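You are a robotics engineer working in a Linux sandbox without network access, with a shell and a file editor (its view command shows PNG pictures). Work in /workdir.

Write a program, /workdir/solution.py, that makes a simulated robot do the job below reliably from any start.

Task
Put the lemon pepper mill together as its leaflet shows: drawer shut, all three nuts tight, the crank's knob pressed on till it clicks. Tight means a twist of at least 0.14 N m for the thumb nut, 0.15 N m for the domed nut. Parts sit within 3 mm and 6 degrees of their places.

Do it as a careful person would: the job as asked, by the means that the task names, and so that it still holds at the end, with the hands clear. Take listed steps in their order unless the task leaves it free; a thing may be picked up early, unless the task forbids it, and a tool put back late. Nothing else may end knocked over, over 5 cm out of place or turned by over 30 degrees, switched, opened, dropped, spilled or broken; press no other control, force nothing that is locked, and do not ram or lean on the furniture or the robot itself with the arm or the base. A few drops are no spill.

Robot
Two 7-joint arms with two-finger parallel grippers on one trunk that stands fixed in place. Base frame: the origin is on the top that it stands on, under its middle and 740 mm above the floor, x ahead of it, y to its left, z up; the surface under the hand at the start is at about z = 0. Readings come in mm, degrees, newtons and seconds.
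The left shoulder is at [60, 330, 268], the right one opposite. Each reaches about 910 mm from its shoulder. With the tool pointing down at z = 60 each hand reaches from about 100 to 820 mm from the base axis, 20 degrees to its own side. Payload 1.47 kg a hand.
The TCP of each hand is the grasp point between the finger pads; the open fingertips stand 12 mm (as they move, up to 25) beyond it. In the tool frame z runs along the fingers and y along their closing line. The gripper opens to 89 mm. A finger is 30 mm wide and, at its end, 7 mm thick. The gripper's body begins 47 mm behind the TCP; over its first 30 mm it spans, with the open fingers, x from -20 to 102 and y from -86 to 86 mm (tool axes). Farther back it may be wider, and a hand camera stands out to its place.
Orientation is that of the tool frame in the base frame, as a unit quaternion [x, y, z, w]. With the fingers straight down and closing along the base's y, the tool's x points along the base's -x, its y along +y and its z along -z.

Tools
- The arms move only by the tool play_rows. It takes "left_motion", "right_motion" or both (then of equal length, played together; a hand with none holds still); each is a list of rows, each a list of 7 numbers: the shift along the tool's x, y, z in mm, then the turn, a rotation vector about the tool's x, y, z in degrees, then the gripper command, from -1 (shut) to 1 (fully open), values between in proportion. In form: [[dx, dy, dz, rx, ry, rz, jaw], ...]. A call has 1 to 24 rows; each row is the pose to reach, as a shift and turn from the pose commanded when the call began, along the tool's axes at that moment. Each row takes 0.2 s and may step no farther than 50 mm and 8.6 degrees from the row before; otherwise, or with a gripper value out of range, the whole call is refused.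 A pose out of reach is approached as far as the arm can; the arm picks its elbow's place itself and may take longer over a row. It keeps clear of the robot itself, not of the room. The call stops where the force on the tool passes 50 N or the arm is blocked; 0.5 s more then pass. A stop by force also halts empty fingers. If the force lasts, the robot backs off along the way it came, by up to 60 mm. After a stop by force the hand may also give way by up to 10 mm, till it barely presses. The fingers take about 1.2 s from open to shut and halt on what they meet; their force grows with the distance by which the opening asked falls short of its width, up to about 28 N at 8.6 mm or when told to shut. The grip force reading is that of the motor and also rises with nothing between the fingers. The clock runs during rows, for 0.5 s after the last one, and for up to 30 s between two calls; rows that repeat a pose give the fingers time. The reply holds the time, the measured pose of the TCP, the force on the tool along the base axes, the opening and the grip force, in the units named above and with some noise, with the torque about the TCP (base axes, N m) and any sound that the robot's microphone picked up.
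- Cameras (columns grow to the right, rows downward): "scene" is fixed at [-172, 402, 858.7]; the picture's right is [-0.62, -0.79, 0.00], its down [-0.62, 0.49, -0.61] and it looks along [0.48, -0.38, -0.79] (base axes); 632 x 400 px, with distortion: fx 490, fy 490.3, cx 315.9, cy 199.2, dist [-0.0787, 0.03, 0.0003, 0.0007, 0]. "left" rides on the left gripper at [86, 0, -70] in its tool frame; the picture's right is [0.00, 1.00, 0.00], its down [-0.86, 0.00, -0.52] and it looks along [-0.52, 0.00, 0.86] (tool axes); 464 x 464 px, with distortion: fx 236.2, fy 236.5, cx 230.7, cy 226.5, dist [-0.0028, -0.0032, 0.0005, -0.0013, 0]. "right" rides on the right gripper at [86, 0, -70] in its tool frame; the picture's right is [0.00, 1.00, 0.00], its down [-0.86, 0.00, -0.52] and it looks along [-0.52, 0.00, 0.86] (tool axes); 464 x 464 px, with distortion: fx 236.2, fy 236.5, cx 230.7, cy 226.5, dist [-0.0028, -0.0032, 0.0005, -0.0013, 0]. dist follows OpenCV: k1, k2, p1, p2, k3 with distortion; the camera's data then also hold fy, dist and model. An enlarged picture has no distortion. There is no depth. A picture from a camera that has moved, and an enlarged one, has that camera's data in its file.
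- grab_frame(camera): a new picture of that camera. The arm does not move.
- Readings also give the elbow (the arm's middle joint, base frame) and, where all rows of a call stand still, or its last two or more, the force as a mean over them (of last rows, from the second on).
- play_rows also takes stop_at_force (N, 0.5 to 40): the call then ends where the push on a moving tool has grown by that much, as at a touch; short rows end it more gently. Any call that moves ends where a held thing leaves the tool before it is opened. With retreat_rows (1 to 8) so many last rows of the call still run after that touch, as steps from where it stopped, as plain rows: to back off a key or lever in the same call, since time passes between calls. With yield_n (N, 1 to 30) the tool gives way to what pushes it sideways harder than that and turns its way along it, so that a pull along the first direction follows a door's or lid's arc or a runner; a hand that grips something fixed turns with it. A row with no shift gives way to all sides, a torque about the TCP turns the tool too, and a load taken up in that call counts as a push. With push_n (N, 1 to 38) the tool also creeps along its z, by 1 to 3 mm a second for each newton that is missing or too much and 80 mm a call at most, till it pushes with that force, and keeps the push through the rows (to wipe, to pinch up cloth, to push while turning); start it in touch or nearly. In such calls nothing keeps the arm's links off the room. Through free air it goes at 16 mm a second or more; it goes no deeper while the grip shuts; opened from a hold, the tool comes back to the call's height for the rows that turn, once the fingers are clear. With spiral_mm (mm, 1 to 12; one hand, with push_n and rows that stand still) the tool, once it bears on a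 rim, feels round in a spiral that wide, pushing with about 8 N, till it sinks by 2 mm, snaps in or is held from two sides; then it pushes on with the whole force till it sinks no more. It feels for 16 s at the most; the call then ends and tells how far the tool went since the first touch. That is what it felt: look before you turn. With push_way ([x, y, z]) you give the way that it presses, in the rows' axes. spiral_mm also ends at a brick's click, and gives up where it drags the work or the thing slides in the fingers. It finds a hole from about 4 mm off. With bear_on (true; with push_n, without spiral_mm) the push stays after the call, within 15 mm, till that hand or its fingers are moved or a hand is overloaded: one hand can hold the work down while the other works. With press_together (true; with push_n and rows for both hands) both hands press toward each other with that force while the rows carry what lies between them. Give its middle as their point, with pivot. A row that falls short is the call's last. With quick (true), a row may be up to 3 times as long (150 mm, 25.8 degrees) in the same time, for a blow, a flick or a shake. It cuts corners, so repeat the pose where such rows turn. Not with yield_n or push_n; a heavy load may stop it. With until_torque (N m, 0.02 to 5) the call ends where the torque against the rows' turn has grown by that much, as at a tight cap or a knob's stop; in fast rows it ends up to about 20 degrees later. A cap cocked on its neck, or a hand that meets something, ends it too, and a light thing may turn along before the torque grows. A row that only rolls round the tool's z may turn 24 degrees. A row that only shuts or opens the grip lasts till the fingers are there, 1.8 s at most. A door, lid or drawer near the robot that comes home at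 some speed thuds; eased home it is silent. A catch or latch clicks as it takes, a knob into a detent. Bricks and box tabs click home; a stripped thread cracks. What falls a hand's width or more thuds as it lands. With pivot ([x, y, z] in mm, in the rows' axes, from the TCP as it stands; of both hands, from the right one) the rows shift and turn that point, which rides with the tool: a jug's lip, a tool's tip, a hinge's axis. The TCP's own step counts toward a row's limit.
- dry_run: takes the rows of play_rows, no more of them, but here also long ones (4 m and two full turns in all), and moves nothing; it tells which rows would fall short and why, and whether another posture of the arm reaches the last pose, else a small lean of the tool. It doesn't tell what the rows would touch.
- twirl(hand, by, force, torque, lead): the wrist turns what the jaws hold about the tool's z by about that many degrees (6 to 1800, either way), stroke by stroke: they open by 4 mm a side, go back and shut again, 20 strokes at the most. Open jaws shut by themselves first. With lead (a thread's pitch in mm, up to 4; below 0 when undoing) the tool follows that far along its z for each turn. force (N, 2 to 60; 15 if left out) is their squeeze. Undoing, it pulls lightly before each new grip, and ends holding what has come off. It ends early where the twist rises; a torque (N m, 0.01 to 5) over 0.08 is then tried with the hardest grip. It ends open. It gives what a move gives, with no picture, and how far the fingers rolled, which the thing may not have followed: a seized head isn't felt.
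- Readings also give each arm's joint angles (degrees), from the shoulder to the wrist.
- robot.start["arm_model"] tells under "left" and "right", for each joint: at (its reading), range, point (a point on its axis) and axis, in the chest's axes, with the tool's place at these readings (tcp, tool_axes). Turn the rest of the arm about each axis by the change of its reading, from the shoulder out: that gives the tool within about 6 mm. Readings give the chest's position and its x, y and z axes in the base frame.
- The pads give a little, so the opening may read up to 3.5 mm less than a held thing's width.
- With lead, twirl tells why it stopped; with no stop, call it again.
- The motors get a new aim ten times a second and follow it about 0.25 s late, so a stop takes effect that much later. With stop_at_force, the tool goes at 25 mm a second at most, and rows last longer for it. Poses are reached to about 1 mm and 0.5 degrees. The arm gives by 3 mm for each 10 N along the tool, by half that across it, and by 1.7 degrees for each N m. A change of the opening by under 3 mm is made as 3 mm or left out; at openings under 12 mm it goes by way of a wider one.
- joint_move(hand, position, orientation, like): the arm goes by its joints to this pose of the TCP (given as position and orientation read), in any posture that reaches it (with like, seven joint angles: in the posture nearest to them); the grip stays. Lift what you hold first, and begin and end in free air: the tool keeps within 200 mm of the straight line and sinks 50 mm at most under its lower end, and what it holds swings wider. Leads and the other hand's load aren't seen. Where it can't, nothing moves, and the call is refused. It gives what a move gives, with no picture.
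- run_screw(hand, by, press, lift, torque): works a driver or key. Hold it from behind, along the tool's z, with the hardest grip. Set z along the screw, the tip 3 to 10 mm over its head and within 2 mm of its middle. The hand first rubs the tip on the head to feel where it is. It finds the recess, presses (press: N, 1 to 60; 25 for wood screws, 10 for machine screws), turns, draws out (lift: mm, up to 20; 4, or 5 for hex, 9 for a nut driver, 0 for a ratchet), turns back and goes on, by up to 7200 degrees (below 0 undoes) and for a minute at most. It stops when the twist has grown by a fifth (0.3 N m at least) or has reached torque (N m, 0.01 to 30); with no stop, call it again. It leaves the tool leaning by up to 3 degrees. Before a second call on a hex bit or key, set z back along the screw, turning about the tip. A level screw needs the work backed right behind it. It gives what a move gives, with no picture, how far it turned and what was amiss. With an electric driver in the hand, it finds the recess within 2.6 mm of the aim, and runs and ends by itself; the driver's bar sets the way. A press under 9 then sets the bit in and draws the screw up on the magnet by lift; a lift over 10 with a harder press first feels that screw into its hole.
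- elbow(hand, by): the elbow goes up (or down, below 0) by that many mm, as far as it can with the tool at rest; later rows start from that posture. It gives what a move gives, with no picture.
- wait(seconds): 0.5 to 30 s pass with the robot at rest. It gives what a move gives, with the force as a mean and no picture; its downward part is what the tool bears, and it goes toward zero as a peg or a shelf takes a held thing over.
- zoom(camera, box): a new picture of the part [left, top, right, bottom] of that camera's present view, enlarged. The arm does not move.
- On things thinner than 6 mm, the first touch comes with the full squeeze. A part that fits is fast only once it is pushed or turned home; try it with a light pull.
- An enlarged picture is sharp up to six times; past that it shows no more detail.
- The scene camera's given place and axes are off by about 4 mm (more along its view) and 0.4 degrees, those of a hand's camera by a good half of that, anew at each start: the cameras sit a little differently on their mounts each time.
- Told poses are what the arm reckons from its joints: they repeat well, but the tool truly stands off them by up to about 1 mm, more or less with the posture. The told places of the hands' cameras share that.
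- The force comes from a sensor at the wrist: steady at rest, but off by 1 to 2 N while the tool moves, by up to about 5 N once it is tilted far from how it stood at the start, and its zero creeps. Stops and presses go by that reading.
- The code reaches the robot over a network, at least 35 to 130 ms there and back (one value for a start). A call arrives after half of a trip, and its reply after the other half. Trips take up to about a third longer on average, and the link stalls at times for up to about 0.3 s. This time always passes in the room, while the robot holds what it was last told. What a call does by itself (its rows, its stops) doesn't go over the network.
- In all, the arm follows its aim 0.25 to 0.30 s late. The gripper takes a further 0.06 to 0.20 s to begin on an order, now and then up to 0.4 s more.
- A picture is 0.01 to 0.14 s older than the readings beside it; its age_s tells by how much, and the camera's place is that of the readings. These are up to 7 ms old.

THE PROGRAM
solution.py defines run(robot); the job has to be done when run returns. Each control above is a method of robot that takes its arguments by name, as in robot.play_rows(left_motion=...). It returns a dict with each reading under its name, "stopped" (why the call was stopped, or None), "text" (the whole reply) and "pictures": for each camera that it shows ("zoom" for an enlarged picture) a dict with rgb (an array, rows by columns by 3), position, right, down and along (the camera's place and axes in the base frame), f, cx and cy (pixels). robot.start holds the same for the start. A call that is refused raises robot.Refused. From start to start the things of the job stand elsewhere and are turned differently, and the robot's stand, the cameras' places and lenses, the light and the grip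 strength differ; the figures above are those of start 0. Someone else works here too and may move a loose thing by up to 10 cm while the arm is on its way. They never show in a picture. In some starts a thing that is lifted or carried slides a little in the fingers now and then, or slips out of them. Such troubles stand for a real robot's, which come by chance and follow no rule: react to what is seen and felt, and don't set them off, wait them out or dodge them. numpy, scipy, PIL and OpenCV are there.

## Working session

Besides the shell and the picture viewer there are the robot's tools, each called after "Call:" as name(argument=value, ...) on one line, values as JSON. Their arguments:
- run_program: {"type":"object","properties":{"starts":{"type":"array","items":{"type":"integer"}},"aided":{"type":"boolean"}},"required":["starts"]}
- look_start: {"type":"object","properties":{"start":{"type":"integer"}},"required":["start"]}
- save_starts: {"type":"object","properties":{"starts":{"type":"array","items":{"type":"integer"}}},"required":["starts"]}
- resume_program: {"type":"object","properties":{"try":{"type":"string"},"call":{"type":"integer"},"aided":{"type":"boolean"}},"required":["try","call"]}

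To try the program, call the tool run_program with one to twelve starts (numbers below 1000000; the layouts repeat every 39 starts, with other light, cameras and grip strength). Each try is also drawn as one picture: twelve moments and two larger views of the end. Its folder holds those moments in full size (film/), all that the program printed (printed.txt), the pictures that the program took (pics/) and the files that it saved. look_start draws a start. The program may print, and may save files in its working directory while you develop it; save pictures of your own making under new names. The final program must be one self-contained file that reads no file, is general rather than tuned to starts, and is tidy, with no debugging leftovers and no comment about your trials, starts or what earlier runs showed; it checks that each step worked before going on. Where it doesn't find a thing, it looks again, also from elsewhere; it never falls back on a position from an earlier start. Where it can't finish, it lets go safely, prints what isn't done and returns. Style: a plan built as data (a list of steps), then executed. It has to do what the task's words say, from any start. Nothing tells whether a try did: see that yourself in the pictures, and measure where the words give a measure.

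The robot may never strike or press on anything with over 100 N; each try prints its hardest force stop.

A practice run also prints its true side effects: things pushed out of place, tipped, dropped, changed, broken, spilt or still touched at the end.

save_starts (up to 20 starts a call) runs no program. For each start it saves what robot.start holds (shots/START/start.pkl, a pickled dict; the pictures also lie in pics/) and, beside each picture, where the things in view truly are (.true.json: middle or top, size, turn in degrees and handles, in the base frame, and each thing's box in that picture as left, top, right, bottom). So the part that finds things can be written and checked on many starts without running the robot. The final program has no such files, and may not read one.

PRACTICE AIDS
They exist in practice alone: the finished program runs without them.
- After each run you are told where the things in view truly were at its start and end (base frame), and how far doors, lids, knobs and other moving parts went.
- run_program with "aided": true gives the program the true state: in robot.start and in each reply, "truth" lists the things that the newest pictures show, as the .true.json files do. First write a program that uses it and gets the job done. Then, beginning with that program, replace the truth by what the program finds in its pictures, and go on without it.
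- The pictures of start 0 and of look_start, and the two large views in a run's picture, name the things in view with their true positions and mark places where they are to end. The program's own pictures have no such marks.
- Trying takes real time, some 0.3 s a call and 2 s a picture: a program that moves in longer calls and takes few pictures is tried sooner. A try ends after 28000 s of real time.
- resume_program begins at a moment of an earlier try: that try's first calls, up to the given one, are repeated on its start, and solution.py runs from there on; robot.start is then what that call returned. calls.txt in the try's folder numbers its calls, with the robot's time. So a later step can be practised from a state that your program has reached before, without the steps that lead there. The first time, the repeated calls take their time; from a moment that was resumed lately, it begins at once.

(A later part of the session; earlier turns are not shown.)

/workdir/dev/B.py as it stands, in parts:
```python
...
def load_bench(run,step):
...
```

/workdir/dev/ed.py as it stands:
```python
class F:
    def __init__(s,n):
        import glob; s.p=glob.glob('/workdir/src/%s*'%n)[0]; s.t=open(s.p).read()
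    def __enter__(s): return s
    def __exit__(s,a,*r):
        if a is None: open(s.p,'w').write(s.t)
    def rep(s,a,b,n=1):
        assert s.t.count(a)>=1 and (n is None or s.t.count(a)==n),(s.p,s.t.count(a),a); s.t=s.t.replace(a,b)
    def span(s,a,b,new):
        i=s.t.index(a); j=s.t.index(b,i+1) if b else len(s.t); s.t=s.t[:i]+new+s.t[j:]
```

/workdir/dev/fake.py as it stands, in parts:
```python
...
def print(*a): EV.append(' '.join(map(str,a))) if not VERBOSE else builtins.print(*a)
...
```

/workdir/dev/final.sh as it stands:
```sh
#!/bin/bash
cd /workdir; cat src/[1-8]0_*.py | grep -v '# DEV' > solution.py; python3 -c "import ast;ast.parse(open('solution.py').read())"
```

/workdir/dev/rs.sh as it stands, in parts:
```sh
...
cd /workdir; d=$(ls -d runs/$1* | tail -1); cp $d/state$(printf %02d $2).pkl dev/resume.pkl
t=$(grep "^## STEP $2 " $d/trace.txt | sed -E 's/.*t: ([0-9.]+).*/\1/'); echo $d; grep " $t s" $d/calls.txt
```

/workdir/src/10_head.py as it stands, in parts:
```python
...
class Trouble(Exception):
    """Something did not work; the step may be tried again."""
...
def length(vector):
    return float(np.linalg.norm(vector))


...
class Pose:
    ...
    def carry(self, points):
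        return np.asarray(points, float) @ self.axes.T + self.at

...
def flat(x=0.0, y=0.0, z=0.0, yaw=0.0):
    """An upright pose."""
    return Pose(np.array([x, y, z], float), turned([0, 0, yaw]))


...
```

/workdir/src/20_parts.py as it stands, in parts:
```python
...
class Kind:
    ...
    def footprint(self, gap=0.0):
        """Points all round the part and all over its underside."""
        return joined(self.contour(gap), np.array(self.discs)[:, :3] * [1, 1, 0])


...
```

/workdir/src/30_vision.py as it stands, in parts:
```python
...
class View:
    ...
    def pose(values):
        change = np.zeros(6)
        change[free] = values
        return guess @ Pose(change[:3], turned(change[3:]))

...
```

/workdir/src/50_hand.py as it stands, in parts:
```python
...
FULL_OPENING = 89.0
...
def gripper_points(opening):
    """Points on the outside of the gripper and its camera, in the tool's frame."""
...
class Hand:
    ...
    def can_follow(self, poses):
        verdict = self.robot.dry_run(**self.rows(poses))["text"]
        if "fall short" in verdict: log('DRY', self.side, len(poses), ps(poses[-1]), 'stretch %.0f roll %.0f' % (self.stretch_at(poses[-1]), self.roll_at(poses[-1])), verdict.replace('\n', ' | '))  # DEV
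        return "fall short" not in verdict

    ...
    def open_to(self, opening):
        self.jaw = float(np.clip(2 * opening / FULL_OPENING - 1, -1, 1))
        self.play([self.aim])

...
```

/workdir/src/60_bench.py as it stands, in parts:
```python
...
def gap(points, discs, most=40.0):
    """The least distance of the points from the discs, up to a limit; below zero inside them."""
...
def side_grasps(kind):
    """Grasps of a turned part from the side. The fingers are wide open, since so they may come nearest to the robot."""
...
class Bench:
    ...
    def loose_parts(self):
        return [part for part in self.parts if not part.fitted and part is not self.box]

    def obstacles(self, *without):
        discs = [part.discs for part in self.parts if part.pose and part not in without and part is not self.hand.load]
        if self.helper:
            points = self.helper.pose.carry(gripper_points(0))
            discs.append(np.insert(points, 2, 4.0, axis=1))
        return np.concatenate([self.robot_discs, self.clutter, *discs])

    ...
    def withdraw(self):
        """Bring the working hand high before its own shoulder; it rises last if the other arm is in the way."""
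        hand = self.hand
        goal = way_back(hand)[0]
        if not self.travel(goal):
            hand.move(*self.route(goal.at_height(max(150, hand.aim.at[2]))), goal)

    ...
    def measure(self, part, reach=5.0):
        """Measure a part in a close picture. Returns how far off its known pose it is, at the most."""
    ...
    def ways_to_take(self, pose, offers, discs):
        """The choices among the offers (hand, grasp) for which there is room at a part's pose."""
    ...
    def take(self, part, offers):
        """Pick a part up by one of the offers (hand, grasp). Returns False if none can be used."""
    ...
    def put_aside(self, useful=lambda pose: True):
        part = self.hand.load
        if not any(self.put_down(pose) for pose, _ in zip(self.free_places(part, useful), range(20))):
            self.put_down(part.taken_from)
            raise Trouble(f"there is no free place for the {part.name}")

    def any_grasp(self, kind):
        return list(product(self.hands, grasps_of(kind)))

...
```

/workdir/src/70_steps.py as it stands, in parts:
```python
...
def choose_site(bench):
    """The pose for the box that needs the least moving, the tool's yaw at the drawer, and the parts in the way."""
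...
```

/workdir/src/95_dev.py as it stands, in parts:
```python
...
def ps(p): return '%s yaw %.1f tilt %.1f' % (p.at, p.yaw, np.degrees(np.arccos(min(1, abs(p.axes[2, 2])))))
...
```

```bash
cd /workdir; for s in 62 23; do echo == $s; awk '/## take/{p=1} p' runs/059_start$s/trace.txt | sed -E 's/ j \[[^]]*\]//' | cut -c1-260 | head -40; done
```

```text
== 62
## take second thumb nut left (0, 0) lean -55 cost 16.0
t: 215.7 l open_to<take<take_anyhow [ 185.3 -300.8   45.6] yaw 30.2 F [ 0.2 -0.8  0.3] T [ 0.08  0.01 -0.1 ] w 88.8 
t: 216.8 l rest<measure<take<take_anyhow [ 185.2 -300.8   45.5] yaw 30.2 F [ 0.2 -0.9  0.4] T [ 0.09  0.01 -0.1 ] w 88.8 
PIC v024_measure
## fit second thumb nut [ 149.56 -320.71    0.  ] yaw 0.0 tilt 0.0 q 1.00 n 56 moved [0.73 1.82 0.  ] 0.0 TRUE-est [ 0.44 -0.29  0.  ] dyaw 0.0 tilt 0
t: 217.8 l follow<move<take<take_anyhow [ 186.1 -300.    45.6] yaw 30.2 F [ 0.2 -0.8  0.3] T [ 0.08  0.   -0.09] w 88.8 
t: 220.1 l follow<feel<take<take_anyhow [ 164.6 -311.7   30.4] yaw 30.2 F [ 0.7 -1.2  0.4] T [ 0.12  0.04 -0.15] w 88.8 
t: 220.9 l follow<move<settle<take [ 164.3 -311.4   29.1] yaw 30.2 F [ 0.6 -1.1  0.4] T [ 0.11  0.04 -0.14] w 88.8 
t: 221.9 l follow<move<settle<take [ 165.  -311.8   28.4] yaw 29.8 F [ 0.5 -0.7  0.3] T [ 0.06  0.04 -0.1 ] w 88.8 
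t: 223.8 l open_to<take<take_anyhow [ 165.1 -311.7   28.3] yaw 29.8 F [ 0.5 -0.6  0.2] T [ 0.07  0.05 -0.11] w 20.8 
t: 224.8 l rest<measure<is_near<take [ 165.1 -311.8   28.3] yaw 29.8 F [ 0.5 -0.6  0.2] T [ 0.07  0.05 -0.11] w 20.8 
PIC v025_measure
## fit second thumb nut [ 148.47 -321.16    0.  ] yaw 0.0 tilt 0.0 q 0.96 n 56 moved [-1.09 -0.45  0.  ] 0.0 TRUE-est [ 0.53 -0.84  0.  ] dyaw 0.0 tilt 1
t: 226.1 l follow<move<take<take_anyhow [ 175.7 -305.3   36.9] yaw 29.8 F [ 0.5 -0.8  0. ] T [ 0.08  0.03 -0.11] w 20.8 
t: 228.2 l follow<move<travel<put_down [ 204.2 -283.5   88.5] yaw 59.6 F [ 0.4 -0.7 -0.1] T [ 0.08  0.03 -0.1 ] w 20.8 
t: 230.7 l follow<feel<put_down<<genexpr> [ 204.9 -284.    44. ] yaw 59.6 F [ 0.6 -0.6  0. ] T [ 0.09  0.03 -0.11] w 20.8 
t: 232.3 l follow<feel<put_down<<genexpr> [ 204.7 -284.    34.5] yaw 59.5 F [ 0.7 -0.8 -0.3] T [ 0.07  0.06 -0.12] w 20.8 
t: 235.0 l follow<feel<put_down<<genexpr> [ 204.9 -284.3   28.1] yaw 59.5 F [ 0.7 -0.7  1.2] T [ 0.08  0.07 -0.13] w 20.8 stopped in row 11 (left hand): the force on the tool changed by as much as was asked; the commanded pose now lies on the row's line, as fa
t: 236.2 l open_to<let_go<put_down<<genexpr> [ 204.9 -284.3   28. ] yaw 59.6 F [ 0.7 -0.6  0.5] T [ 0.09  0.04 -0.12] w 33.6 
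t: 237.6 l follow<move<let_go<put_down [ 215.5 -265.1   43. ] yaw 59.8 F [ 0.7 -0.7  0.3] T [ 0.08  0.05 -0.13] w 33.6 
t: 238.7 l rest<measure<is_near<put_down [ 215.4 -265.4   43.1] yaw 59.8 F [ 0.7 -0.8  0.1] T [ 0.06  0.06 -0.13] w 33.6 
PIC v026_measure
## fit second thumb nut [ 195.53 -300.98    0.  ] yaw 30.0 tilt 0.0 q 1.00 n 56 moved [ 0.53 -0.98  0.  ] 0.0 TRUE-est [ 0.47 -1.02  0.  ] dyaw 0.0 tilt 0
== 23
## take second thumb nut left (0, 0) lean -55 cost 6.0
t: 212.6 l open_to<take<take_anyhow [ 182.  -301.    46.6] yaw 30.2 F [-1.1 -1.7  1.3] T [ 0.2  -0.2  -0.24] w 88.8 
t: 213.7 l rest<measure<take<take_anyhow [ 181.9 -300.9   46.4] yaw 30.1 F [-1.  -1.8  1.5] T [ 0.21 -0.2  -0.26] w 88.8 
PIC v024_measure
## fit second thumb nut [ 149.11 -320.77    0.  ] yaw 0.0 tilt 0.0 q 1.00 n 56 moved [ 1.54 -0.73  0.  ] 0.0 TRUE-est [ 0.89 -0.23  0.  ] dyaw 0.0 tilt 0
t: 214.8 l follow<move<take<take_anyhow [ 182.9 -301.2   45.3] yaw 30.1 F [-1.  -1.7  1.3] T [ 0.2  -0.19 -0.24] w 88.8 
t: 217.1 l follow<feel<take<take_anyhow [ 163.9 -312.7   31.2] yaw 30.1 F [-1.  -1.7  1.3] T [ 0.2  -0.18 -0.23] w 88.8 
t: 218.0 l follow<move<settle<take [ 163.9 -312.6   30. ] yaw 30.1 F [-0.8 -1.5  1.5] T [ 0.19 -0.2  -0.22] w 88.8 
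t: 219.0 l follow<move<settle<take [ 163.9 -312.5   29.9] yaw 30.1 F [-1.  -1.5  1.6] T [ 0.2  -0.22 -0.22] w 88.8 
t: 220.1 l follow<move<settle<take [ 163.9 -312.5   29.9] yaw 30.1 F [-0.9 -1.7  1.6] T [ 0.22 -0.22 -0.24] w 88.8 
t: 221.2 l follow<move<settle<take [ 163.9 -312.5   29.9] yaw 30.1 F [-0.8 -1.5  1.5] T [ 0.2  -0.21 -0.23] w 88.8 
t: 222.3 l follow<move<settle<take [ 163.9 -312.5   29.9] yaw 30.1 F [-0.9 -1.6  1.6] T [ 0.21 -0.22 -0.24] w 88.8 
t: 223.3 l follow<move<settle<take [ 163.9 -312.5   29.9] yaw 30.1 F [-0.8 -1.6  1.7] T [ 0.22 -0.21 -0.24] w 88.8 
t: 225.4 l open_to<take<take_anyhow [ 163.5 -312.2   29.8] yaw 30.1 F [-0.6 -1.9  2.1] T [ 0.21 -0.16 -0.28] w 20.8 
t: 226.6 l rest<measure<is_near<take [ 163.5 -312.2   29.8] yaw 30.1 F [-0.8 -2.   2.2] T [ 0.21 -0.17 -0.27] w 20.8 
PIC v025_measure
## fit second thumb nut [ 148.15 -321.11    0.  ] yaw 0.0 tilt 0.0 q 1.00 n 56 moved [-0.96 -0.34  0.  ] 0.0 TRUE-est [ 0.85 -0.89  0.  ] dyaw 0.0 tilt 1
t: 227.9 l follow<move<take<take_anyhow [ 173.9 -305.9   38.3] yaw 30.1 F [-0.7 -1.5  1.1] T [ 0.19 -0.18 -0.24] w 20.8 
t: 230.1 l follow<move<travel<put_down [ 203.7 -284.8   89.5] yaw 59.8 F [-2.3 -2.   1.5] T [ 0.38 -0.28  0.05] w 20.8 
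t: 232.6 l follow<feel<put_down<<genexpr> [ 204.1 -284.9   45.9] yaw 60.3 F [-2.5 -2.2  1.6] T [ 0.39 -0.31  0.06] w 20.8 
t: 234.2 l follow<feel<put_down<<genexpr> [ 203.6 -284.7   35.5] yaw 60.3 F [-2.4 -2.   1.7] T [ 0.41 -0.31  0.08] w 20.8 
t: 236.8 l follow<feel<put_down<<genexpr> [ 204.  -285.2   29.6] yaw 60.3 F [-2.5 -1.8  2.5] T [ 0.38 -0.3   0.09] w 20.8 stopped in row 10 (left hand): the force on the tool changed by as much as was asked; the commanded pose now lies on the row's line, as fa
t: 238.1 l open_to<let_go<put_down<<genexpr> [ 204.  -285.2   29.6] yaw 60.3 F [-2.4 -1.8  1.9] T [ 0.37 -0.29  0.08] w 34.1 
t: 239.5 l follow<move<let_go<put_down [ 214.3 -265.9   44. ] yaw 60.2 F [-2.6 -2.3  2.1] T [ 0.43 -0.32  0.07] w 34.1 
t: 240.6 l rest<measure<is_near<put_down [ 214.  -266.3   44.4] yaw 60.3 F [-2.3 -2.2  1.8] T [ 0.38 -0.29  0.06] w 34.1 
PIC v026_measure
## fit second thumb nut [ 194.96 -300.58    0.  ] yaw 30.1 tilt 0.0 q 1.00 n 56 moved [-0.04 -0.58  0.  ] 0.0 TRUE-est [ 1.04 -0.42  0.  ] dyaw 0.0 tilt 0
```

```bash
cd /workdir/dev && python3 - <<'EOF'
from ed import F
with F('60') as f:
    f.rep('''    def take_anyhow(self, part, offers):
''', '''    def take_from_the_side(self, part):
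        """Pick up a part that stands too near the robot to be taken from above. Returns False if that cannot be done."""
        discs, points = self.obstacles(part), gripper_points(FULL_OPENING)
        grasps = [grasp for grasp in side_grasps(part.kind) if gap((part.pose @ grasp.above).carry(points), discs) > 2.5]
        self.withdraw()
        for hand in self.hands:
            hand.open_to(FULL_OPENING)
        return self.take(part, list(product(self.hands, grasps)))

    def take_anyhow(self, part, offers):
''')
    f.rep('''        self.hand.open_to(FULL_OPENING)
        if not self.take(part, list(product(self.hands, side_grasps(part.kind)))):
''', '''        if not self.take_from_the_side(part):
''')
EOF
cd /workdir; cat > dev/t46.py <<'EOF'
exec(open('/workdir/dev/B.py').read())
for run in ('057_start413','058_start413','059_start62','059_start23'):
    b=load_bench(run,1); S=b.robot_discs[-4:]
    part=min(b.loose_parts(), key=lambda p: min(length((p.pose.at - h.shoulder)[:2]) for h in b.hands))
    W=sorted(b.ways_to_take(part.pose,list(product(b.hands,side_grasps(part.kind))),b.obstacles(part)),key=lambda c:c[0])
    print(run,len(W), [ps(x) if i==0 else x if i==1 else [p.name for p in x] for i,x in enumerate(choose_site(b)[:3])])
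    for i,(c,h,(a,t),g) in enumerate(W):
        if t.yaw<32: print(i,'%.1f'%c,h.side,'yaw %.0f'%t.yaw,t.at.round(1),'foot %.1f'%gap(t.carry(gripper_points(89)),S,99),'room %.1f'%gap(t.carry(gripper_points(89)),b.obstacles(part)),'above %.1f'%gap(a.carry(gripper_points(89)),b.obstacles(part)), ['%.1f'%gap((t@flat(z=-d)).carry(gripper_points(89)),b.obstacles(part)) for d in (15,20,25)])
EOF
python3 dev/t46.py; nproc; cat runs/05[56]_start413/printed.txt | head -20
```

```text
057_start413 21 ['[341.4  -37.79   0.  ] yaw -118.3 tilt 0.0', 90, []]
6 7.4 left yaw 30 [ 162.9 -314.1   28.6] foot 20.7 room 7.3 above 2.3 ['12.3', '8.4', '4.7']
11 13.6 left yaw 27 [ 163.3 -314.8   28.6] foot 22.4 room 3.8 above 4.3 ['10.3', '10.4', '7.1']
17 15.2 left yaw 30 [ 165.5 -312.6   28.6] foot 22.9 room 8.8 above 1.8 ['9.4', '5.7', '2.2']
19 20.1 left yaw 27 [ 166.  -313.4   28.6] foot 24.8 room 4.7 above 2.0 ['11.4', '7.9', '5.0']
058_start413 21 ['[341.34 -37.87   0.  ] yaw -118.4 tilt 0.0', 90, []]
6 7.5 left yaw 30 [ 162.4 -313.1   28.6] foot 20.8 room 7.1 above 2.9 ['12.6', '8.8', '5.3']
16 15.2 left yaw 30 [ 165.  -311.6   28.6] foot 23.0 room 8.8 above 1.9 ['9.8', '6.2', '2.9']
17 16.3 left yaw 27 [ 162.8 -313.8   28.6] foot 22.5 room 3.2 above 4.4 ['10.1', '11.0', '7.8']
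20 22.0 left yaw 27 [ 165.5 -312.4   28.6] foot 24.9 room 4.0 above 2.1 ['11.2', '8.7', '5.1']
059_start62 18 ['[341.1  -38.04   0.  ] yaw -118.2 tilt 0.0', 90, []]
6 8.3 left yaw 30 [ 161.7 -315.1   28.6] foot 19.6 room 6.5 above 3.0 ['4.7', '2.6', '2.1']
15 16.0 left yaw 30 [ 164.3 -313.6   28.6] foot 21.7 room 7.7 above 1.8 ['3.0', '2.0', '2.9']
17 22.2 left yaw 27 [ 164.8 -314.4   28.6] foot 23.5 room 4.0 above 1.8 ['3.6', '0.1', '-1.0']
059_start23 21 ['[340.99 -38.43   0.  ] yaw -118.4 tilt 0.0', 90, []]
5 6.0 left yaw 30 [ 160.5 -312.6   28.6] foot 19.9 room 9.1 above 4.6 ['14.5', '10.7', '7.2']
9 13.5 left yaw 27 [ 160.8 -313.3   28.6] foot 21.5 room 3.9 above 6.1 ['10.9', '13.0', '9.8']
15 14.4 left yaw 30 [ 163.1 -311.1   28.6] foot 22.0 room 10.2 above 2.8 ['11.7', '8.2', '4.9']
17 17.5 left yaw 27 [ 163.5 -311.9   28.6] foot 23.8 room 6.3 above 3.5 ['13.0', '10.7', '6.9']
2
Trying to set the second thumb nut on: no hand can get at the second thumb nut.
Trying to set the second thumb nut on: no hand can get at the second thumb nut.
Trying to set the second thumb nut on: no hand can get at the second thumb nut.
Trying to set the second thumb nut on: no hand can get at the second thumb nut.
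Trying to set the second thumb nut on: no hand can get at the second thumb nut.
Trying to set the second thumb nut on: no hand can get at the second thumb nut.
Trying to set the second thumb nut on: no hand can get at the second thumb nut.
Trying to set the second thumb nut on: no hand can get at the second thumb nut.
Not done: set the second thumb nut on; tighten the second thumb nut; set the collar on; set the crank on; set the domed nut on; tighten the domed nut; turn the crank along the box; set the knob on; press the knob on; true the crank.
```

```bash
cd /workdir/dev && python3 - <<'EOF'
from ed import F
with F('60') as f:
    f.rep("tool @ flat(z=-30), 3.0 * short))", "tool @ flat(z=-20), 3.0 * short))")
    f.rep("(part.pose @ grasp.above).carry(points), discs) > 2.5]", "(part.pose @ grasp.above).carry(points), discs) > 0]")
EOF
cd /workdir; dev/final.sh; diff old/final_0327.py solution.py; python3 -m pyflakes solution.py 2>&1 | head; grep -nE 'DEV|log\(|open\(|pickle|truth' solution.py; awk 'length>130' solution.py | wc -l
```

```text
963a964,974
> @cache
> def side_grasps(kind):
>     """Grasps of a turned part from the side. The fingers are wide open, since so they may come nearest to the robot."""
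>     hold = [*kind.other_holds, kind.hold][0]
>     hold, grasps = replace(hold, spare=FULL_OPENING - hold.width, tips=max(hold.tips, 6)), []
>     for yaw, short in product(range(0, 360, 3) if kind.profile else (), (0, 3)):
>         tool = pointing_down(*short * heading(yaw)[:2], hold.tips, yaw, -55) @ flat(10, 0, -fingertip(hold.width))
>         grasps.append(Grasp(hold, tool, tool @ flat(z=-20), 3.0 * short))
>     return grasps
> 
> 
1456a1468,1476
>     def take_from_the_side(self, part):
>         """Pick up a part that stands too near the robot to be taken from above. Returns False if that cannot be done."""
>         discs, points = self.obstacles(part), gripper_points(FULL_OPENING)
>         grasps = [grasp for grasp in side_grasps(part.kind) if gap((part.pose @ grasp.above).carry(points), discs) > 0]
>         self.withdraw()
>         for hand in self.hands:
>             hand.open_to(FULL_OPENING)
>         return self.take(part, list(product(self.hands, grasps)))
> 
1458c1478,1481
<         """Pick a part up; if others are in the way, put those aside first."""
---
>         """Pick a part up. If others are in the way, put those aside first; if all else fails, take it from the side."""
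>         def ways(*without):
>             return len(self.ways_to_take(part.pose, offers, self.obstacles(part, *without)))
> 
1463c1486
<             if self.ways_to_take(part.pose, offers, self.obstacles(part, other)) and self.take(other, self.any_grasp(other.kind)):
---
>             if ways(other) > ways() and self.take(other, self.any_grasp(other.kind)):
1467c1490,1491
<         raise Trouble(f"no hand can get at the {part.name}")
---
>         if not self.take_from_the_side(part):
>             raise Surprise(f"no hand can get at the {part.name}")
python3.13: No module named pyflakes
380:        red, green, blue = cv2.split(np.log(self.rgb.astype(np.float32) + 12))
0
```

```bash
cd /workdir; cp solution.py old/final_0545.py; cp -r src old/src_0545; md5sum solution.py
```

```text
556cfad91163efd4695d6b07c706293c  solution.py
```

Call:
run_program(starts=[452,425,426,428])

```text
start 452: the program ran to its end; ended at 1490 s after 1082 calls; force stops 0; side effects: none; picture: runs/060_start452/film.png
truly, at the start (base frame, mm): mill box middle [342.0, -38.0, 44.0], turned -118.0 degrees; mill drawer middle [171.0, 209.0, 20.0], turned -120.0 degrees; ring burr middle [326.0, 318.0, 14.0], turned -178.0 degrees; burr shaft middle [383.0, 321.0, 46.0], turned 86.0 degrees; copper hopper middle [350.0, 180.0, 18.0], turned 171.0 degrees; setting collar middle [232.0, -221.0, 7.0], turned 105.0 degrees; crank middle [143.0, -18.0, 12.0], turned 158.0 degrees; thumb nut middle [150.0, -321.0, 8.0], turned 111.0 degrees; thumb nut middle [352.0, 99.0, 8.0], turned 169.0 degrees; domed nut middle [286.0, -172.0, 10.0], turned -153.0 degrees; crank knob middle [162.0, -143.0, 17.0], turned -155.0 degrees; leaflet middle [560.0, 112.0, 133.0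], turned -90.0 degrees; juice glass middle [300.0, -360.0, 31.0], turned -90.0 degrees
truly, at the end (base frame, mm): mill box middle [343.0, -39.0, 44.0], turned -117.0 degrees; mill drawer middle [327.0, -31.0, 28.0], turned -117.0 degrees; ring burr middle [343.0, -39.0, 70.0], turned 155.0 degrees; burr shaft middle [342.0, -39.0, 102.0], turned -128.0 degrees; copper hopper middle [343.0, -39.0, 92.0], turned -117.0 degrees; setting collar middle [342.0, -39.0, 117.0], turned 174.0 degrees; crank middle [328.0, -71.0, 137.0], turned -115.0 degrees; thumb nut middle [371.0, 16.0, 86.0], turned 66.0 degrees; thumb nut middle [315.0, -94.0, 86.0], turned -29.0 degrees; domed nut middle [342.0, -39.0, 147.0], turned -115.0 degrees; crank knob middle [313.0, -105.0, 151.0], turned -135.0 degrees

start 425: the program ran to its end; ended at 1679 s after 1145 calls; force stops 0; side effects: none; picture: runs/060_start425/film.png
truly, at the start (base frame, mm): mill box middle [335.0, 190.0, 44.0], turned 92.0 degrees; mill drawer middle [51.0, 487.0, 20.0], turned -153.0 degrees; ring burr middle [173.0, 77.0, 14.0], turned 84.0 degrees; burr shaft middle [231.0, 341.0, 46.0], turned 120.0 degrees; copper hopper middle [349.0, 518.0, 18.0], turned -117.0 degrees; setting collar middle [110.0, -85.0, 7.0], turned -158.0 degrees; crank middle [347.0, -29.0, 12.0], turned -3.0 degrees; thumb nut middle [412.0, 333.0, 8.0], turned 7.0 degrees; thumb nut middle [104.0, 222.0, 8.0], turned -65.0 degrees; domed nut middle [395.0, 29.0, 10.0], turned -96.0 degrees; crank knob middle [192.0, 136.0, 17.0], turned -163.0 degrees; leaflet middle [557.0, 151.0, 133.0], turned -89.0 degrees; juice glass middle [300.0, -160.0, 31.0], turned -90.0 degrees; large cone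 middle [210.0, -210.0, 28.0], turned -90.0 degrees
truly, at the end (base frame, mm): mill box middle [334.0, 191.0, 44.0], turned 32.0 degrees; mill drawer middle [344.0, 176.0, 28.0], turned 32.0 degrees; ring burr middle [334.0, 191.0, 70.0], turned 158.0 degrees; burr shaft middle [335.0, 191.0, 102.0], turned 110.0 degrees; copper hopper middle [335.0, 191.0, 92.0], turned -148.0 degrees; setting collar middle [335.0, 192.0, 117.0], turned -173.0 degrees; crank middle [365.0, 211.0, 137.0], turned 34.0 degrees; thumb nut middle [282.0, 158.0, 86.0], turned -35.0 degrees; thumb nut middle [387.0, 224.0, 86.0], turned -95.0 degrees; domed nut middle [336.0, 191.0, 147.0], turned 172.0 degrees; crank knob middle [395.0, 232.0, 150.0], turned 60.0 degrees; juicer base middle [281.0, -425.0, 54.0], turned -90.0 degrees; leaflet middle [559.0, -425.0, 133.0], turned -90.0 degrees; pulp strainer middle [355.0, -575.0, 15.0], turned -90.0 degrees; drive spindle middle [195.0, -550.0, 39.0], turned -90.0 degrees; spouted juice bowl middle [338.0, -275.0, 20.0], turned -90.0 degrees
Trying to set the hopper on: the hopper is not where it was.

start 426: the program ran to its end; ended at 630 s after 449 calls; force stops 0; side effects: none; picture: runs/060_start426/film.png
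truly, at the start (base frame, mm): mill box middle [357.0, 103.0, 44.0], turned -85.0 degrees; mill drawer middle [205.0, 303.0, 20.0], turned -25.0 degrees; ring burr middle [317.0, 291.0, 14.0], turned -169.0 degrees; burr shaft middle [472.0, 316.0, 46.0], turned -35.0 degrees; copper hopper middle [213.0, 67.0, 18.0], turned 68.0 degrees; setting collar middle [181.0, -120.0, 7.0], turned 110.0 degrees; crank middle [264.0, -163.0, 12.0], turned -60.0 degrees; thumb nut middle [428.0, -42.0, 8.0], turned 114.0 degrees; thumb nut middle [350.0, -244.0, 8.0], turned 107.0 degrees; domed nut middle [334.0, -48.0, 10.0], turned -125.0 degrees; crank knob middle [502.0, -169.0, 17.0], turned -54.0 degrees; juice glass middle [350.0, -310.0, 31.0], turned -90.0 degrees; large cone middle [260.0, -360.0, 28.0], turned -90.0 degrees; leaflet middle [619.0, 77.0, 133.0], turned -90.0 degrees; spouted juice bowl middle [388.0, -425.0, 20.0], turned -90.0 degrees; drip coaster middle [240.0, -450.0, 8.0], turned -90.0 degrees
truly, at the end (base frame, mm): mill box middle [357.0, 103.0, 44.0], turned -85.0 degrees; mill drawer middle [206.0, 282.0, 20.0], turned -25.0 degrees; ring burr middle [317.0, 291.0, 14.0], turned -169.0 degrees; burr shaft middle [472.0, 316.0, 46.0], turned -35.0 degrees; copper hopper middle [525.0, -270.0, 18.0], turned 8.0 degrees; setting collar middle [181.0, -120.0, 7.0], turned 110.0 degrees; crank middle [264.0, -163.0, 12.0], turned -60.0 degrees; thumb nut middle [428.0, -42.0, 8.0], turned 114.0 degrees; thumb nut middle [350.0, -244.0, 8.0], turned 107.0 degrees; domed nut middle [334.0, -48.0, 10.0], turned -125.0 degrees; crank knob middle [502.0, -169.0, 17.0], turned -54.0 degrees; juicer base middle [331.0, -575.0, 54.0], turned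 -90.0 degrees; spouted juice bowl middle [388.0, -425.0, 20.0], turned -90.0 degrees; juice glass middle [350.0, -310.0, 31.0], turned -90.0 degrees; large cone middle [260.0, -360.0, 28.0], turned -90.0 degrees; leaflet middle [609.0, -575.0, 133.0], turned -90.0 degrees
Trying to slide the drawer in: the hopper met something above the table.
Trying to slide the drawer in: the drawer cannot be taken in the way that is needed.
Trying to slide the drawer in: the right arm fell short of its pose.
Trying to slide the drawer in: the right arm fell short of its pose.
Trying to slide the drawer in: the right arm fell short of its pose.
Trying to slide the drawer in: the right arm fell short of its pose.
Trying to slide the drawer in: the right arm fell short of its pose.
Trying to slide the drawer in: the right arm fell short of its pose.
Not done: slide the drawer in; push the drawer shut; set the ring burr in; set the shaft in; set the hopper on; set the first thumb nut on; tighten the first thumb nut; set the second thumb nut on; tighten the second thumb nut; set the collar on; set the crank on; set the domed nut on; tighten the domed nut; turn the crank along the box; set the knob on; press the knob on; true the crank.

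start 428: the program ran to its end; ended at 1546 s after 1123 calls; force stops 0; side effects: none; picture: runs/060_start428/film.png
truly, at the start (base frame, mm): mill box middle [345.0, 400.0, 44.0], turned -90.0 degrees; mill drawer middle [155.0, 598.0, 20.0], turned -106.0 degrees; ring burr middle [188.0, 480.0, 14.0], turned 80.0 degrees; burr shaft middle [243.0, 416.0, 46.0], turned -149.0 degrees; copper hopper middle [387.0, 590.0, 18.0], turned -172.0 degrees; setting collar middle [236.0, 353.0, 7.0], turned -73.0 degrees; crank middle [270.0, 120.0, 12.0], turned 153.0 degrees; thumb nut middle [362.0, 266.0, 8.0], turned 57.0 degrees; thumb nut middle [242.0, 259.0, 8.0], turned 174.0 degrees; domed nut middle [133.0, 409.0, 10.0], turned 168.0 degrees; crank knob middle [452.0, 343.0, 17.0], turned 43.0 degrees; juice glass middle [350.0, -10.0, 31.0], turned -90.0 degrees; large cone middle [260.0, -60.0, 28.0], turned -90.0 degrees; spouted juice bowl middle [388.0, -125.0, 20.0], turned -90.0 degrees; drip coaster middle [240.0, -150.0, 8.0], turned -90.0 degrees; juicer base middle [331.0, -275.0, 54.0], turned -90.0 degrees
truly, at the end (base frame, mm): mill box middle [377.0, 402.0, 44.0], turned -135.0 degrees; mill drawer middle [364.0, 415.0, 28.0], turned -135.0 degrees; ring burr middle [376.0, 403.0, 70.0], turned 34.0 degrees; burr shaft middle [376.0, 403.0, 102.0], turned 122.0 degrees; copper hopper middle [377.0, 403.0, 92.0], turned -136.0 degrees; setting collar middle [376.0, 403.0, 117.0], turned -15.0 degrees; crank middle [351.0, 378.0, 137.0], turned -134.0 degrees; thumb nut middle [421.0, 446.0, 86.0], turned 159.0 degrees; thumb nut middle [332.0, 359.0, 86.0], turned -143.0 degrees; domed nut middle [376.0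, 403.0, 147.0], turned -135.0 degrees; crank knob middle [326.0, 351.0, 151.0], turned 102.0 degrees; leaflet middle [610.0, 405.0, 133.0], turned -89.0 degrees
```

```bash
cd /workdir; wc runs/060_start426/calls.txt; sed -n '150,449p' runs/060_start426/calls.txt | grep -v dry_run | cut -c1-150 | head -220
```

```text
 449 1796 8837 runs/060_start426/calls.txt
150 226.8 s play_rows
152 231.7 s play_rows
153 232.8 s wait
154 232.9 s zoom
156 235.8 s play_rows
157 236.9 s wait
158 237.0 s zoom
160 239.9 s play_rows
161 241.0 s wait
162 241.1 s zoom
164 243.8 s play_rows
165 244.9 s wait
166 245.0 s zoom
168 248.7 s play_rows
169 249.8 s wait
170 249.9 s zoom
172 255.2 s play_rows
173 257.6 s joint_move
174 260.3 s joint_move
175 263.0 s joint_move
176 265.8 s joint_move
177 266.6 s play_rows
179 271.3 s play_rows
180 272.4 s wait
181 272.4 s zoom
183 275.2 s play_rows
184 276.2 s wait
185 276.3 s zoom
187 279.7 s play_rows
188 280.8 s wait
189 280.8 s zoom
191 283.6 s play_rows
192 284.6 s wait
193 284.7 s zoom
195 287.4 s play_rows
196 288.5 s wait
197 288.6 s zoom
199 291.4 s play_rows
200 292.4 s wait
201 292.5 s zoom
203 294.9 s play_rows
204 295.9 s wait
205 296.0 s zoom
207 298.8 s play_rows
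208 299.8 s wait
209 299.9 s zoom
211 303.4 s play_rows
212 304.5 s wait
213 304.6 s zoom
215 315.8 s play_rows
216 316.9 s wait
217 317.0 s zoom
219 321.1 s play_rows
220 323.2 s joint_move
221 325.3 s joint_move
222 327.3 s joint_move
223 329.2 s joint_move
226 334.9 s play_rows
227 338.3 s play_rows
228 340.3 s play_rows
229 341.4 s wait
230 341.5 s zoom
231 342.6 s play_rows
232 345.4 s play_rows
233 346.2 s play_rows
234 348.2 s play_rows
235 349.3 s wait
236 349.4 s zoom
237 350.6 s play_rows
239 352.2 s play_rows
240 354.7 s play_rows
241 356.4 s play_rows
242 358.8 s play_rows
243 360.0 s play_rows
244 361.7 s play_rows
245 362.8 s wait
246 362.9 s zoom
248 364.3 s wait
249 365.5 s play_rows
250 367.5 s play_rows
253 371.7 s play_rows
254 373.6 s play_rows
255 374.6 s wait
256 374.7 s zoom
257 375.8 s play_rows
258 378.2 s play_rows
259 379.1 s play_rows
260 380.5 s play_rows
261 381.6 s wait
262 381.6 s zoom
263 382.9 s play_rows
265 384.3 s play_rows
266 386.7 s play_rows
267 388.3 s play_rows
268 391.0 s play_rows
269 392.3 s play_rows
270 393.7 s play_rows
271 394.8 s wait
272 394.9 s zoom
274 399.0 s play_rows
275 400.6 s play_rows
276 401.7 s wait
277 401.8 s zoom
278 402.9 s play_rows
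279 405.1 s play_rows
280 406.2 s wait
281 407.4 s play_rows
282 409.4 s play_rows
285 413.6 s play_rows
286 415.4 s play_rows
287 416.5 s wait
288 416.6 s zoom
289 417.6 s play_rows
290 420.0 s play_rows
291 420.9 s play_rows
292 422.3 s play_rows
293 423.4 s wait
294 423.5 s zoom
295 424.7 s play_rows
297 426.1 s play_rows
298 428.5 s play_rows
299 430.2 s play_rows
300 433.4 s play_rows
301 434.6 s play_rows
302 436.0 s play_rows
303 437.1 s wait
304 437.2 s zoom
306 441.3 s play_rows
307 443.2 s play_rows
308 444.2 s wait
309 444.3 s zoom
310 445.4 s play_rows
311 447.6 s play_rows
312 448.7 s wait
313 449.9 s play_rows
314 451.9 s play_rows
317 456.1 s play_rows
318 457.7 s play_rows
319 458.8 s wait
320 458.9 s zoom
321 459.9 s play_rows
322 462.3 s play_rows
323 463.2 s play_rows
324 464.2 s play_rows
325 465.6 s play_rows
326 466.7 s wait
327 466.8 s zoom
328 468.0 s play_rows
330 469.4 s play_rows
331 471.8 s play_rows
332 473.5 s play_rows
333 475.9 s play_rows
334 476.9 s play_rows
335 478.4 s play_rows
336 479.4 s wait
337 479.5 s zoom
339 483.7 s play_rows
340 485.3 s play_rows
341 486.4 s wait
342 486.5 s zoom
343 487.5 s play_rows
344 489.7 s play_rows
345 490.8 s wait
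346 492.1 s play_rows
347 494.1 s play_rows
350 498.2 s play_rows
351 499.8 s play_rows
352 500.9 s wait
353 501.0 s zoom
354 502.1 s play_rows
355 504.5 s play_rows
356 505.3 s play_rows
357 506.5 s play_rows
358 507.6 s wait
359 507.7 s zoom
360 508.9 s play_rows
362 510.5 s play_rows
363 512.9 s play_rows
364 514.5 s play_rows
365 517.2 s play_rows
366 518.5 s play_rows
367 519.9 s play_rows
368 521.0 s wait
369 521.1 s zoom
371 525.2 s play_rows
372 526.8 s play_rows
373 527.9 s wait
374 528.0 s zoom
375 529.0 s play_rows
376 531.3 s play_rows
377 532.4 s wait
378 533.6 s play_rows
379 535.6 s play_rows
382 539.7 s play_rows
383 541.5 s play_rows
384 542.6 s wait
385 542.7 s zoom
386 543.7 s play_rows
387 546.2 s play_rows
388 547.0 s play_rows
389 548.0 s play_rows
390 549.4 s play_rows
391 550.5 s wait
392 550.6 s zoom
393 551.8 s play_rows
395 553.2 s play_rows
396 555.6 s play_rows
397 557.3 s play_rows
398 559.9 s play_rows
399 561.1 s play_rows
400 562.6 s play_rows
401 563.7 s wait
402 563.8 s zoom
404 567.9 s play_rows
405 569.5 s play_rows
406 570.6 s wait
407 570.7 s zoom
408 571.7 s play_rows
409 574.1 s play_rows
410 575.2 s wait
```

View /workdir/runs/060_start426/film.png

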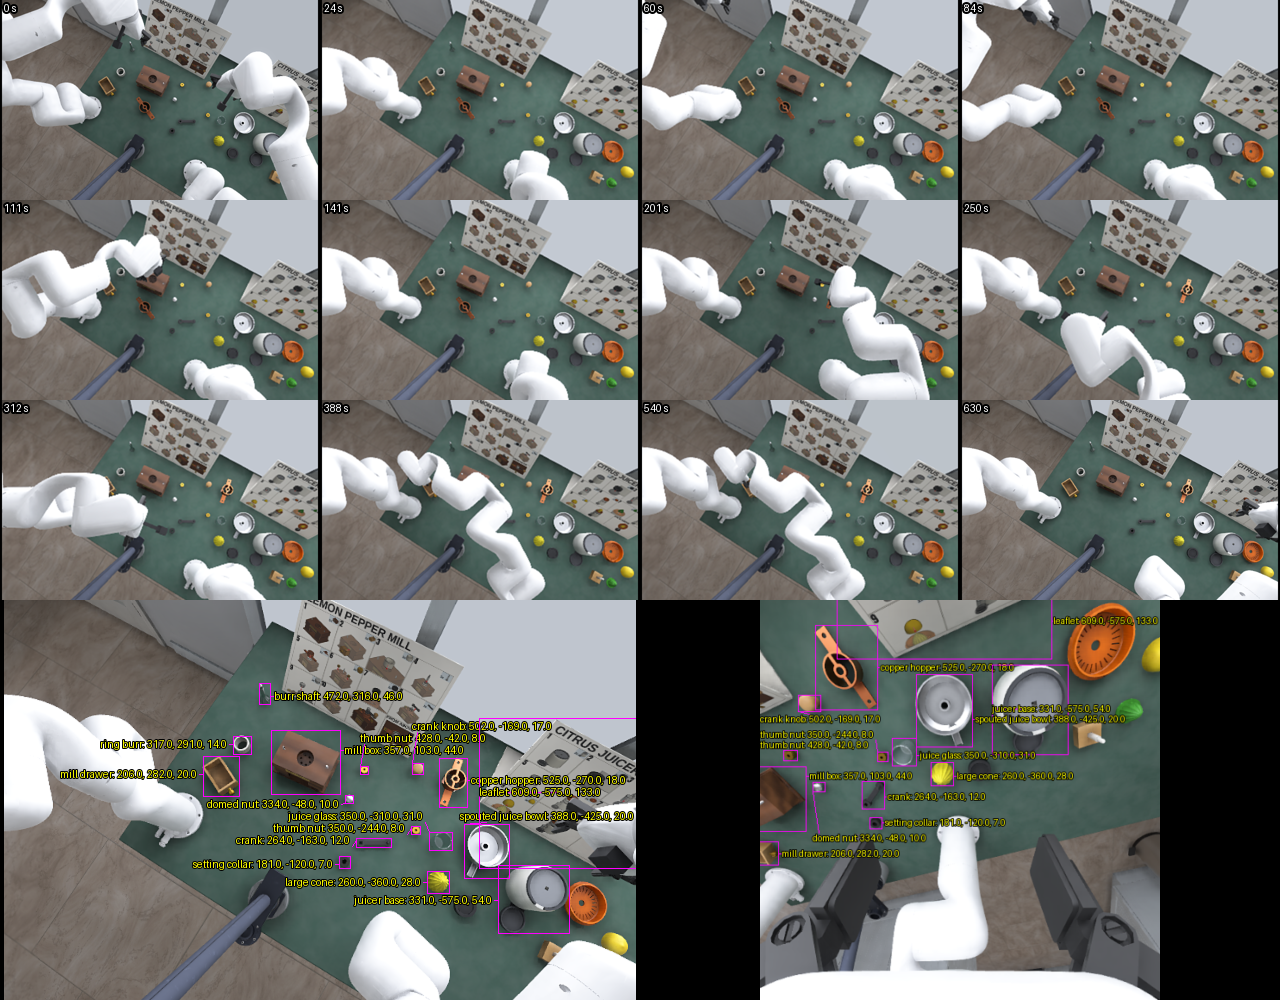

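```bash
cd /workdir/dev && python3 - <<'EOF'
from ed import F
with F('60') as f:
    f.rep('''            if self.measure(part) < 4:
                break
''', '''            if self.measure(part) < 4 and hand.can_follow([part.pose @ grasp.tool]):    # reach depends on the opening
                break
''')
    f.rep('''        if self.take(part, offers):
            return
        self.take_anyhow(part, self.any_grasp(part.kind))
        discs = self.obstacles(part)
        self.put_aside(lambda pose: any(choice[0] - choice[3].cost < 4 for choice in self.ways_to_take(pose, offers, discs)))
        if not self.take(part, offers):
            self.kept_free = np.concatenate([self.kept_free, part.pose.carry(part.kind.footprint(20))])
            raise Trouble(f"the {part.name} cannot be taken in the way that is needed")
''', '''        def useful(pose):
            discs = np.concatenate([self.obstacles(part), self.robot_discs + [0, 0, 20, 0]])
            return (all(length(pose.at - place) > 60 for place in tried)
                    and any(choice[0] - choice[3].cost < 4 for choice in self.ways_to_take(pose, offers, discs)))

        tried = []
        while not self.take(part, offers):
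            if len(tried) == 3:
                raise Trouble(f"the {part.name} cannot be taken in the way that is needed")
            self.take_anyhow(part, self.any_grasp(part.kind))
            self.put_aside(useful)
            tried.append(part.pose.at)
''')
EOF
cd /workdir; dev/final.sh; python3 - <<'EOF'
import os,glob,time
for d in sorted(glob.glob('runs/05[56]_*')+glob.glob('runs/060_*')):
    ts=[e.stat().st_mtime for sub in ('', '/pics') if os.path.isdir(d+sub) for e in os.scandir(d+sub)]
    print(d,time.strftime('%H:%M',time.gmtime(min(ts))),time.strftime('%H:%M',time.gmtime(max(ts))),len(open(d+'/calls.txt').readlines()))
EOF
sed -n 1,200p dev/fake.py | grep -nE 'argv|def |import' | head -40
```

```text
runs/055_start390 00:00 04:08 1032
runs/055_start406 00:00 04:07 1094
runs/055_start407 00:00 04:06 1003
runs/055_start408 00:00 04:12 1227
runs/056_start411 00:00 05:20 1787
runs/056_start413 00:00 05:00 1558
runs/056_start415 00:00 04:55 1022
runs/056_start416 00:00 04:54 975
runs/056_start419 00:00 04:54 1050
runs/056_start420 00:00 04:53 1016
runs/056_start422 00:00 05:03 1197
runs/056_start424 00:00 04:58 1123
runs/060_start425 00:00 06:29 1145
runs/060_start426 00:00 05:58 449
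runs/060_start428 00:00 06:29 1123
runs/060_start452 00:00 06:30 1082
3:import json,time,builtins
4:def frames():
8:def blocked(h,pose):
17:def play(h,poses,**o):
23:def feel(h,pose,force=4,stride=4):
30:def open_to(h,o):
34:def swing(h,pose): h.pose=h.aim=pose; STAT['swings']+=1
38:def noise(b,part):
43:def look(b,part):
46:def free_spot(b,part,at,r,floor=0):
50:def measure_load(b,has_slid=False):
59:def take(b,part,offers):
62:def take_stock(b):
67:def stroke(*a): return True
68:def wrench(*a): return [.3,.3]
69:def fit_crank(bench):
74:def layout(s):
96:def trial(seed,mode):
110:def print(*a): EV.append(' '.join(map(str,a))) if not VERBOSE else builtins.print(*a)
112:    VERBOSE=len(sys.argv)>4
113:    for seed in (eval(sys.argv[1]) if ',' in sys.argv[1] else range(int(sys.argv[1]),int(sys.argv[2]))): trial(seed,int(sys.argv[3]))
```

```bash
cd /workdir; python3 - <<'EOF'
import os,glob,time,collections
R=collections.defaultdict(list)
for d in sorted(glob.glob('runs/0*_start*')):
    try: R[d[5:8]].append((time.strftime('%H:%M',time.gmtime(max(e.stat().st_mtime for e in os.scandir(d)))),len(open(d+'/calls.txt').readlines())))
    except Exception as e: pass
for k,v in R.items():
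    if len(v)>6: print(k,v)
EOF
sed -n 1,30p dev/fake.py | cut -c1-200; (timeout 110 python3 dev/fake.py 36,1,5,7,15,35,38,2,3,4 0 0 > /tmp/f1.txt 2>&1 & timeout 110 python3 dev/fake.py 36,6,8,9,10,11,12,13,14,16 0 1 > /tmp/f2.txt 2>&1; wait); cut -c1-260 /tmp/f1.txt /tmp/f2.txt
```

```text
030 [('10:31', 80), ('10:31', 80), ('10:31', 80), ('10:32', 80), ('10:31', 80), ('10:31', 80), ('10:31', 80), ('10:32', 86), ('10:32', 80), ('10:31', 80), ('10:32', 80), ('10:32', 80)]
053 [('01:42', 1148), ('01:52', 1319), ('01:41', 1045), ('01:42', 1074), ('02:31', 2897), ('01:47', 1063), ('01:41', 1098), ('01:44', 1203)]
056 [('05:20', 1787), ('05:00', 1558), ('04:55', 1022), ('04:54', 975), ('04:54', 1050), ('04:53', 1016), ('05:03', 1197), ('04:58', 1123)]
# kinematic stand-in for the robot: finds dead ends of the planning. usage: fake.py first last mode
exec(open('/workdir/dev/B.py').read())
import json,time,builtins
def frames():
    f=sys._getframe(2); out={}
    while f: out.setdefault(f.f_code.co_name,f.f_locals); f=f.f_back
    return out
def blocked(h,pose):
    w=pose.carry([0,0,-WRIST_BEHIND]); o=h.shoulder*[1,-1,1]
    if not 140<h.stretch_at(pose)<650: return 'reach'
    for z in (-100,-180,-260):
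        p=pose.carry([0,0,z])
        if length((p-o)[:2])<(160 if p[2]>480 else 135): return 'other arm'
        if length(p[:2])<85: return 'post'
    a,b=h.shoulder[:2],w[:2]; t=np.clip(-a@(b-a)/((b-a)@(b-a)),0,1)
    if length(a+t*(b-a))<80: return 'post'
def play(h,poses,**o):
    for p in poses:
        if blocked(h,p):
            log('BLOCKED',h.side,blocked(h,p),ps(p),'stretch %.0f roll %.0f'%(h.stretch_at(p),h.roll_at(p)),'from',ps(h.aim),list(frames())[:6]); break
        h.pose=p
    h.aim=poses[-1]; h.stopped=None; h.text='snap' if 'push_n' in o else ''
def feel(h,pose,force=4,stride=4):
    fr=frames(); who=list(fr)[0]; L=fr[who]; met=False
    if who=='put_down' and stride==1: met,pose=True,L['tool']
    if who=='push_shut' and stride==.5: met,pose=True,L['box'].pose@pushing_pose(-2,L['yaw'])
    if who=='set_on' and 'attempt' in L: met,pose=True,L['tool'](0)
    if who=='lay_on_ledge' and stride<1: met,pose=True,L['tool'](0,9 if stride==.4 else 0)
    h.follow([pose]); return met or who=='press_on'
def open_to(h,o):
36 ok 11 4 3s 
1 ok 12 1 3s 
5 ok 11 4 3s 
7 ok 13 3 47s 
15 ok 15 3 4s 
35 ok 13 6 4s 
38 ok 16 7 4s 
2 ok 13 4 3s 
3 ok 12 3 3s 
4 ok 12 4 5s 
36 ok 11 4 3s 
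6 ok 13 3 5s 
8 ok 14 2 5s 
9 ok 14 3 4s 
10 ok 15 9 4s 
11 ok 13 3 4s 
12 ok 14 3 4s 
13 ok 11 3 3s 
14 ok 10 4 3s 
16 ok 12 3 3s 
```

```bash
cd /workdir; (timeout 70 python3 dev/fake.py 17,18,19,20,21,22,23,24,25,26 0 0 > /tmp/f1.txt 2>&1 & timeout 70 python3 dev/fake.py 27,28,29,30,31,32,33,34,37,0 0 2 > /tmp/f2.txt 2>&1; wait); cut -c1-200 /tmp/f1.txt /tmp/f2.txt; dev/final.sh; diff old/final_0545.py solution.py; cp solution.py old/final_0635.py; cp -r src old/src_0635; md5sum solution.py
```

```text
17 ok 11 5 4s 
18 ok 13 4 4s 
19 ok 11 3 4s 
1389c1389
<             if self.measure(part) < 4:
---
>             if self.measure(part) < 4 and hand.can_follow([part.pose @ grasp.tool]):    # reach depends on the opening
1495,1502c1495,1506
<         if self.take(part, offers):
<             return
<         self.take_anyhow(part, self.any_grasp(part.kind))
<         discs = self.obstacles(part)
<         self.put_aside(lambda pose: any(choice[0] - choice[3].cost < 4 for choice in self.ways_to_take(pose, offers, discs)))
<         if not self.take(part, offers):
<             self.kept_free = np.concatenate([self.kept_free, part.pose.carry(part.kind.footprint(20))])
<             raise Trouble(f"the {part.name} cannot be taken in the way that is needed")
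---
>         def useful(pose):
>             discs = np.concatenate([self.obstacles(part), self.robot_discs + [0, 0, 20, 0]])
>             return (all(length(pose.at - place) > 60 for place in tried)
>                     and any(choice[0] - choice[3].cost < 4 for choice in self.ways_to_take(pose, offers, discs)))
> 
>         tried = []
>         while not self.take(part, offers):
>             if len(tried) == 3:
>                 raise Trouble(f"the {part.name} cannot be taken in the way that is needed")
>             self.take_anyhow(part, self.any_grasp(part.kind))
>             self.put_aside(useful)
>             tried.append(part.pose.at)
9d9f429e771b0e9c0f6a8f2dcf6b8dab  solution.py
```

```bash
cd /workdir; for a in "20, 0 0" "7, 0 0"; do (timeout -s ABRT 14 python3 -X faulthandler dev/fake.py $a 2>&1 | grep -oE ' in .*' | tr '\n' ' '; echo) & done; wait; timeout -s ABRT 12 python3 -X faulthandler dev/fake.py 27, 0 2 v 2>&1 | tail -n 22 | cut -c1-160
```

```text
 in gap  in ways_to_take  in <genexpr>  in site_cost  in choose_site  in make_room  in carry_out  in trial  in <module> 
 in gap  in site_cost  in choose_site  in make_room  in carry_out  in trial  in <module> 
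Fatal Python error: Aborted

Current thread 0x00007f5ab4158780 (most recent call first):
  File "<string>", line 69 in carry
  File "<string>", line 66 in __matmul__
  File "<string>", line 1387 in ways_to_take
  File "<string>", line 1618 in <genexpr>
  File "<string>", line 1618 in site_cost
  File "<string>", line 1640 in choose_site
  File "<string>", line 1650 in make_room
  File "<string>", line 2120 in carry_out
  File "/workdir/dev/fake.py", line 107 in trial
  File "/workdir/dev/fake.py", line 113 in <module>

Extension modules: PIL._imaging, PIL._imagingft, numpy._core._multiarray_umath, numpy.linalg._umath_linalg, scipy._lib._ccallback_c, _cyutility, scipy._cyutilit
```

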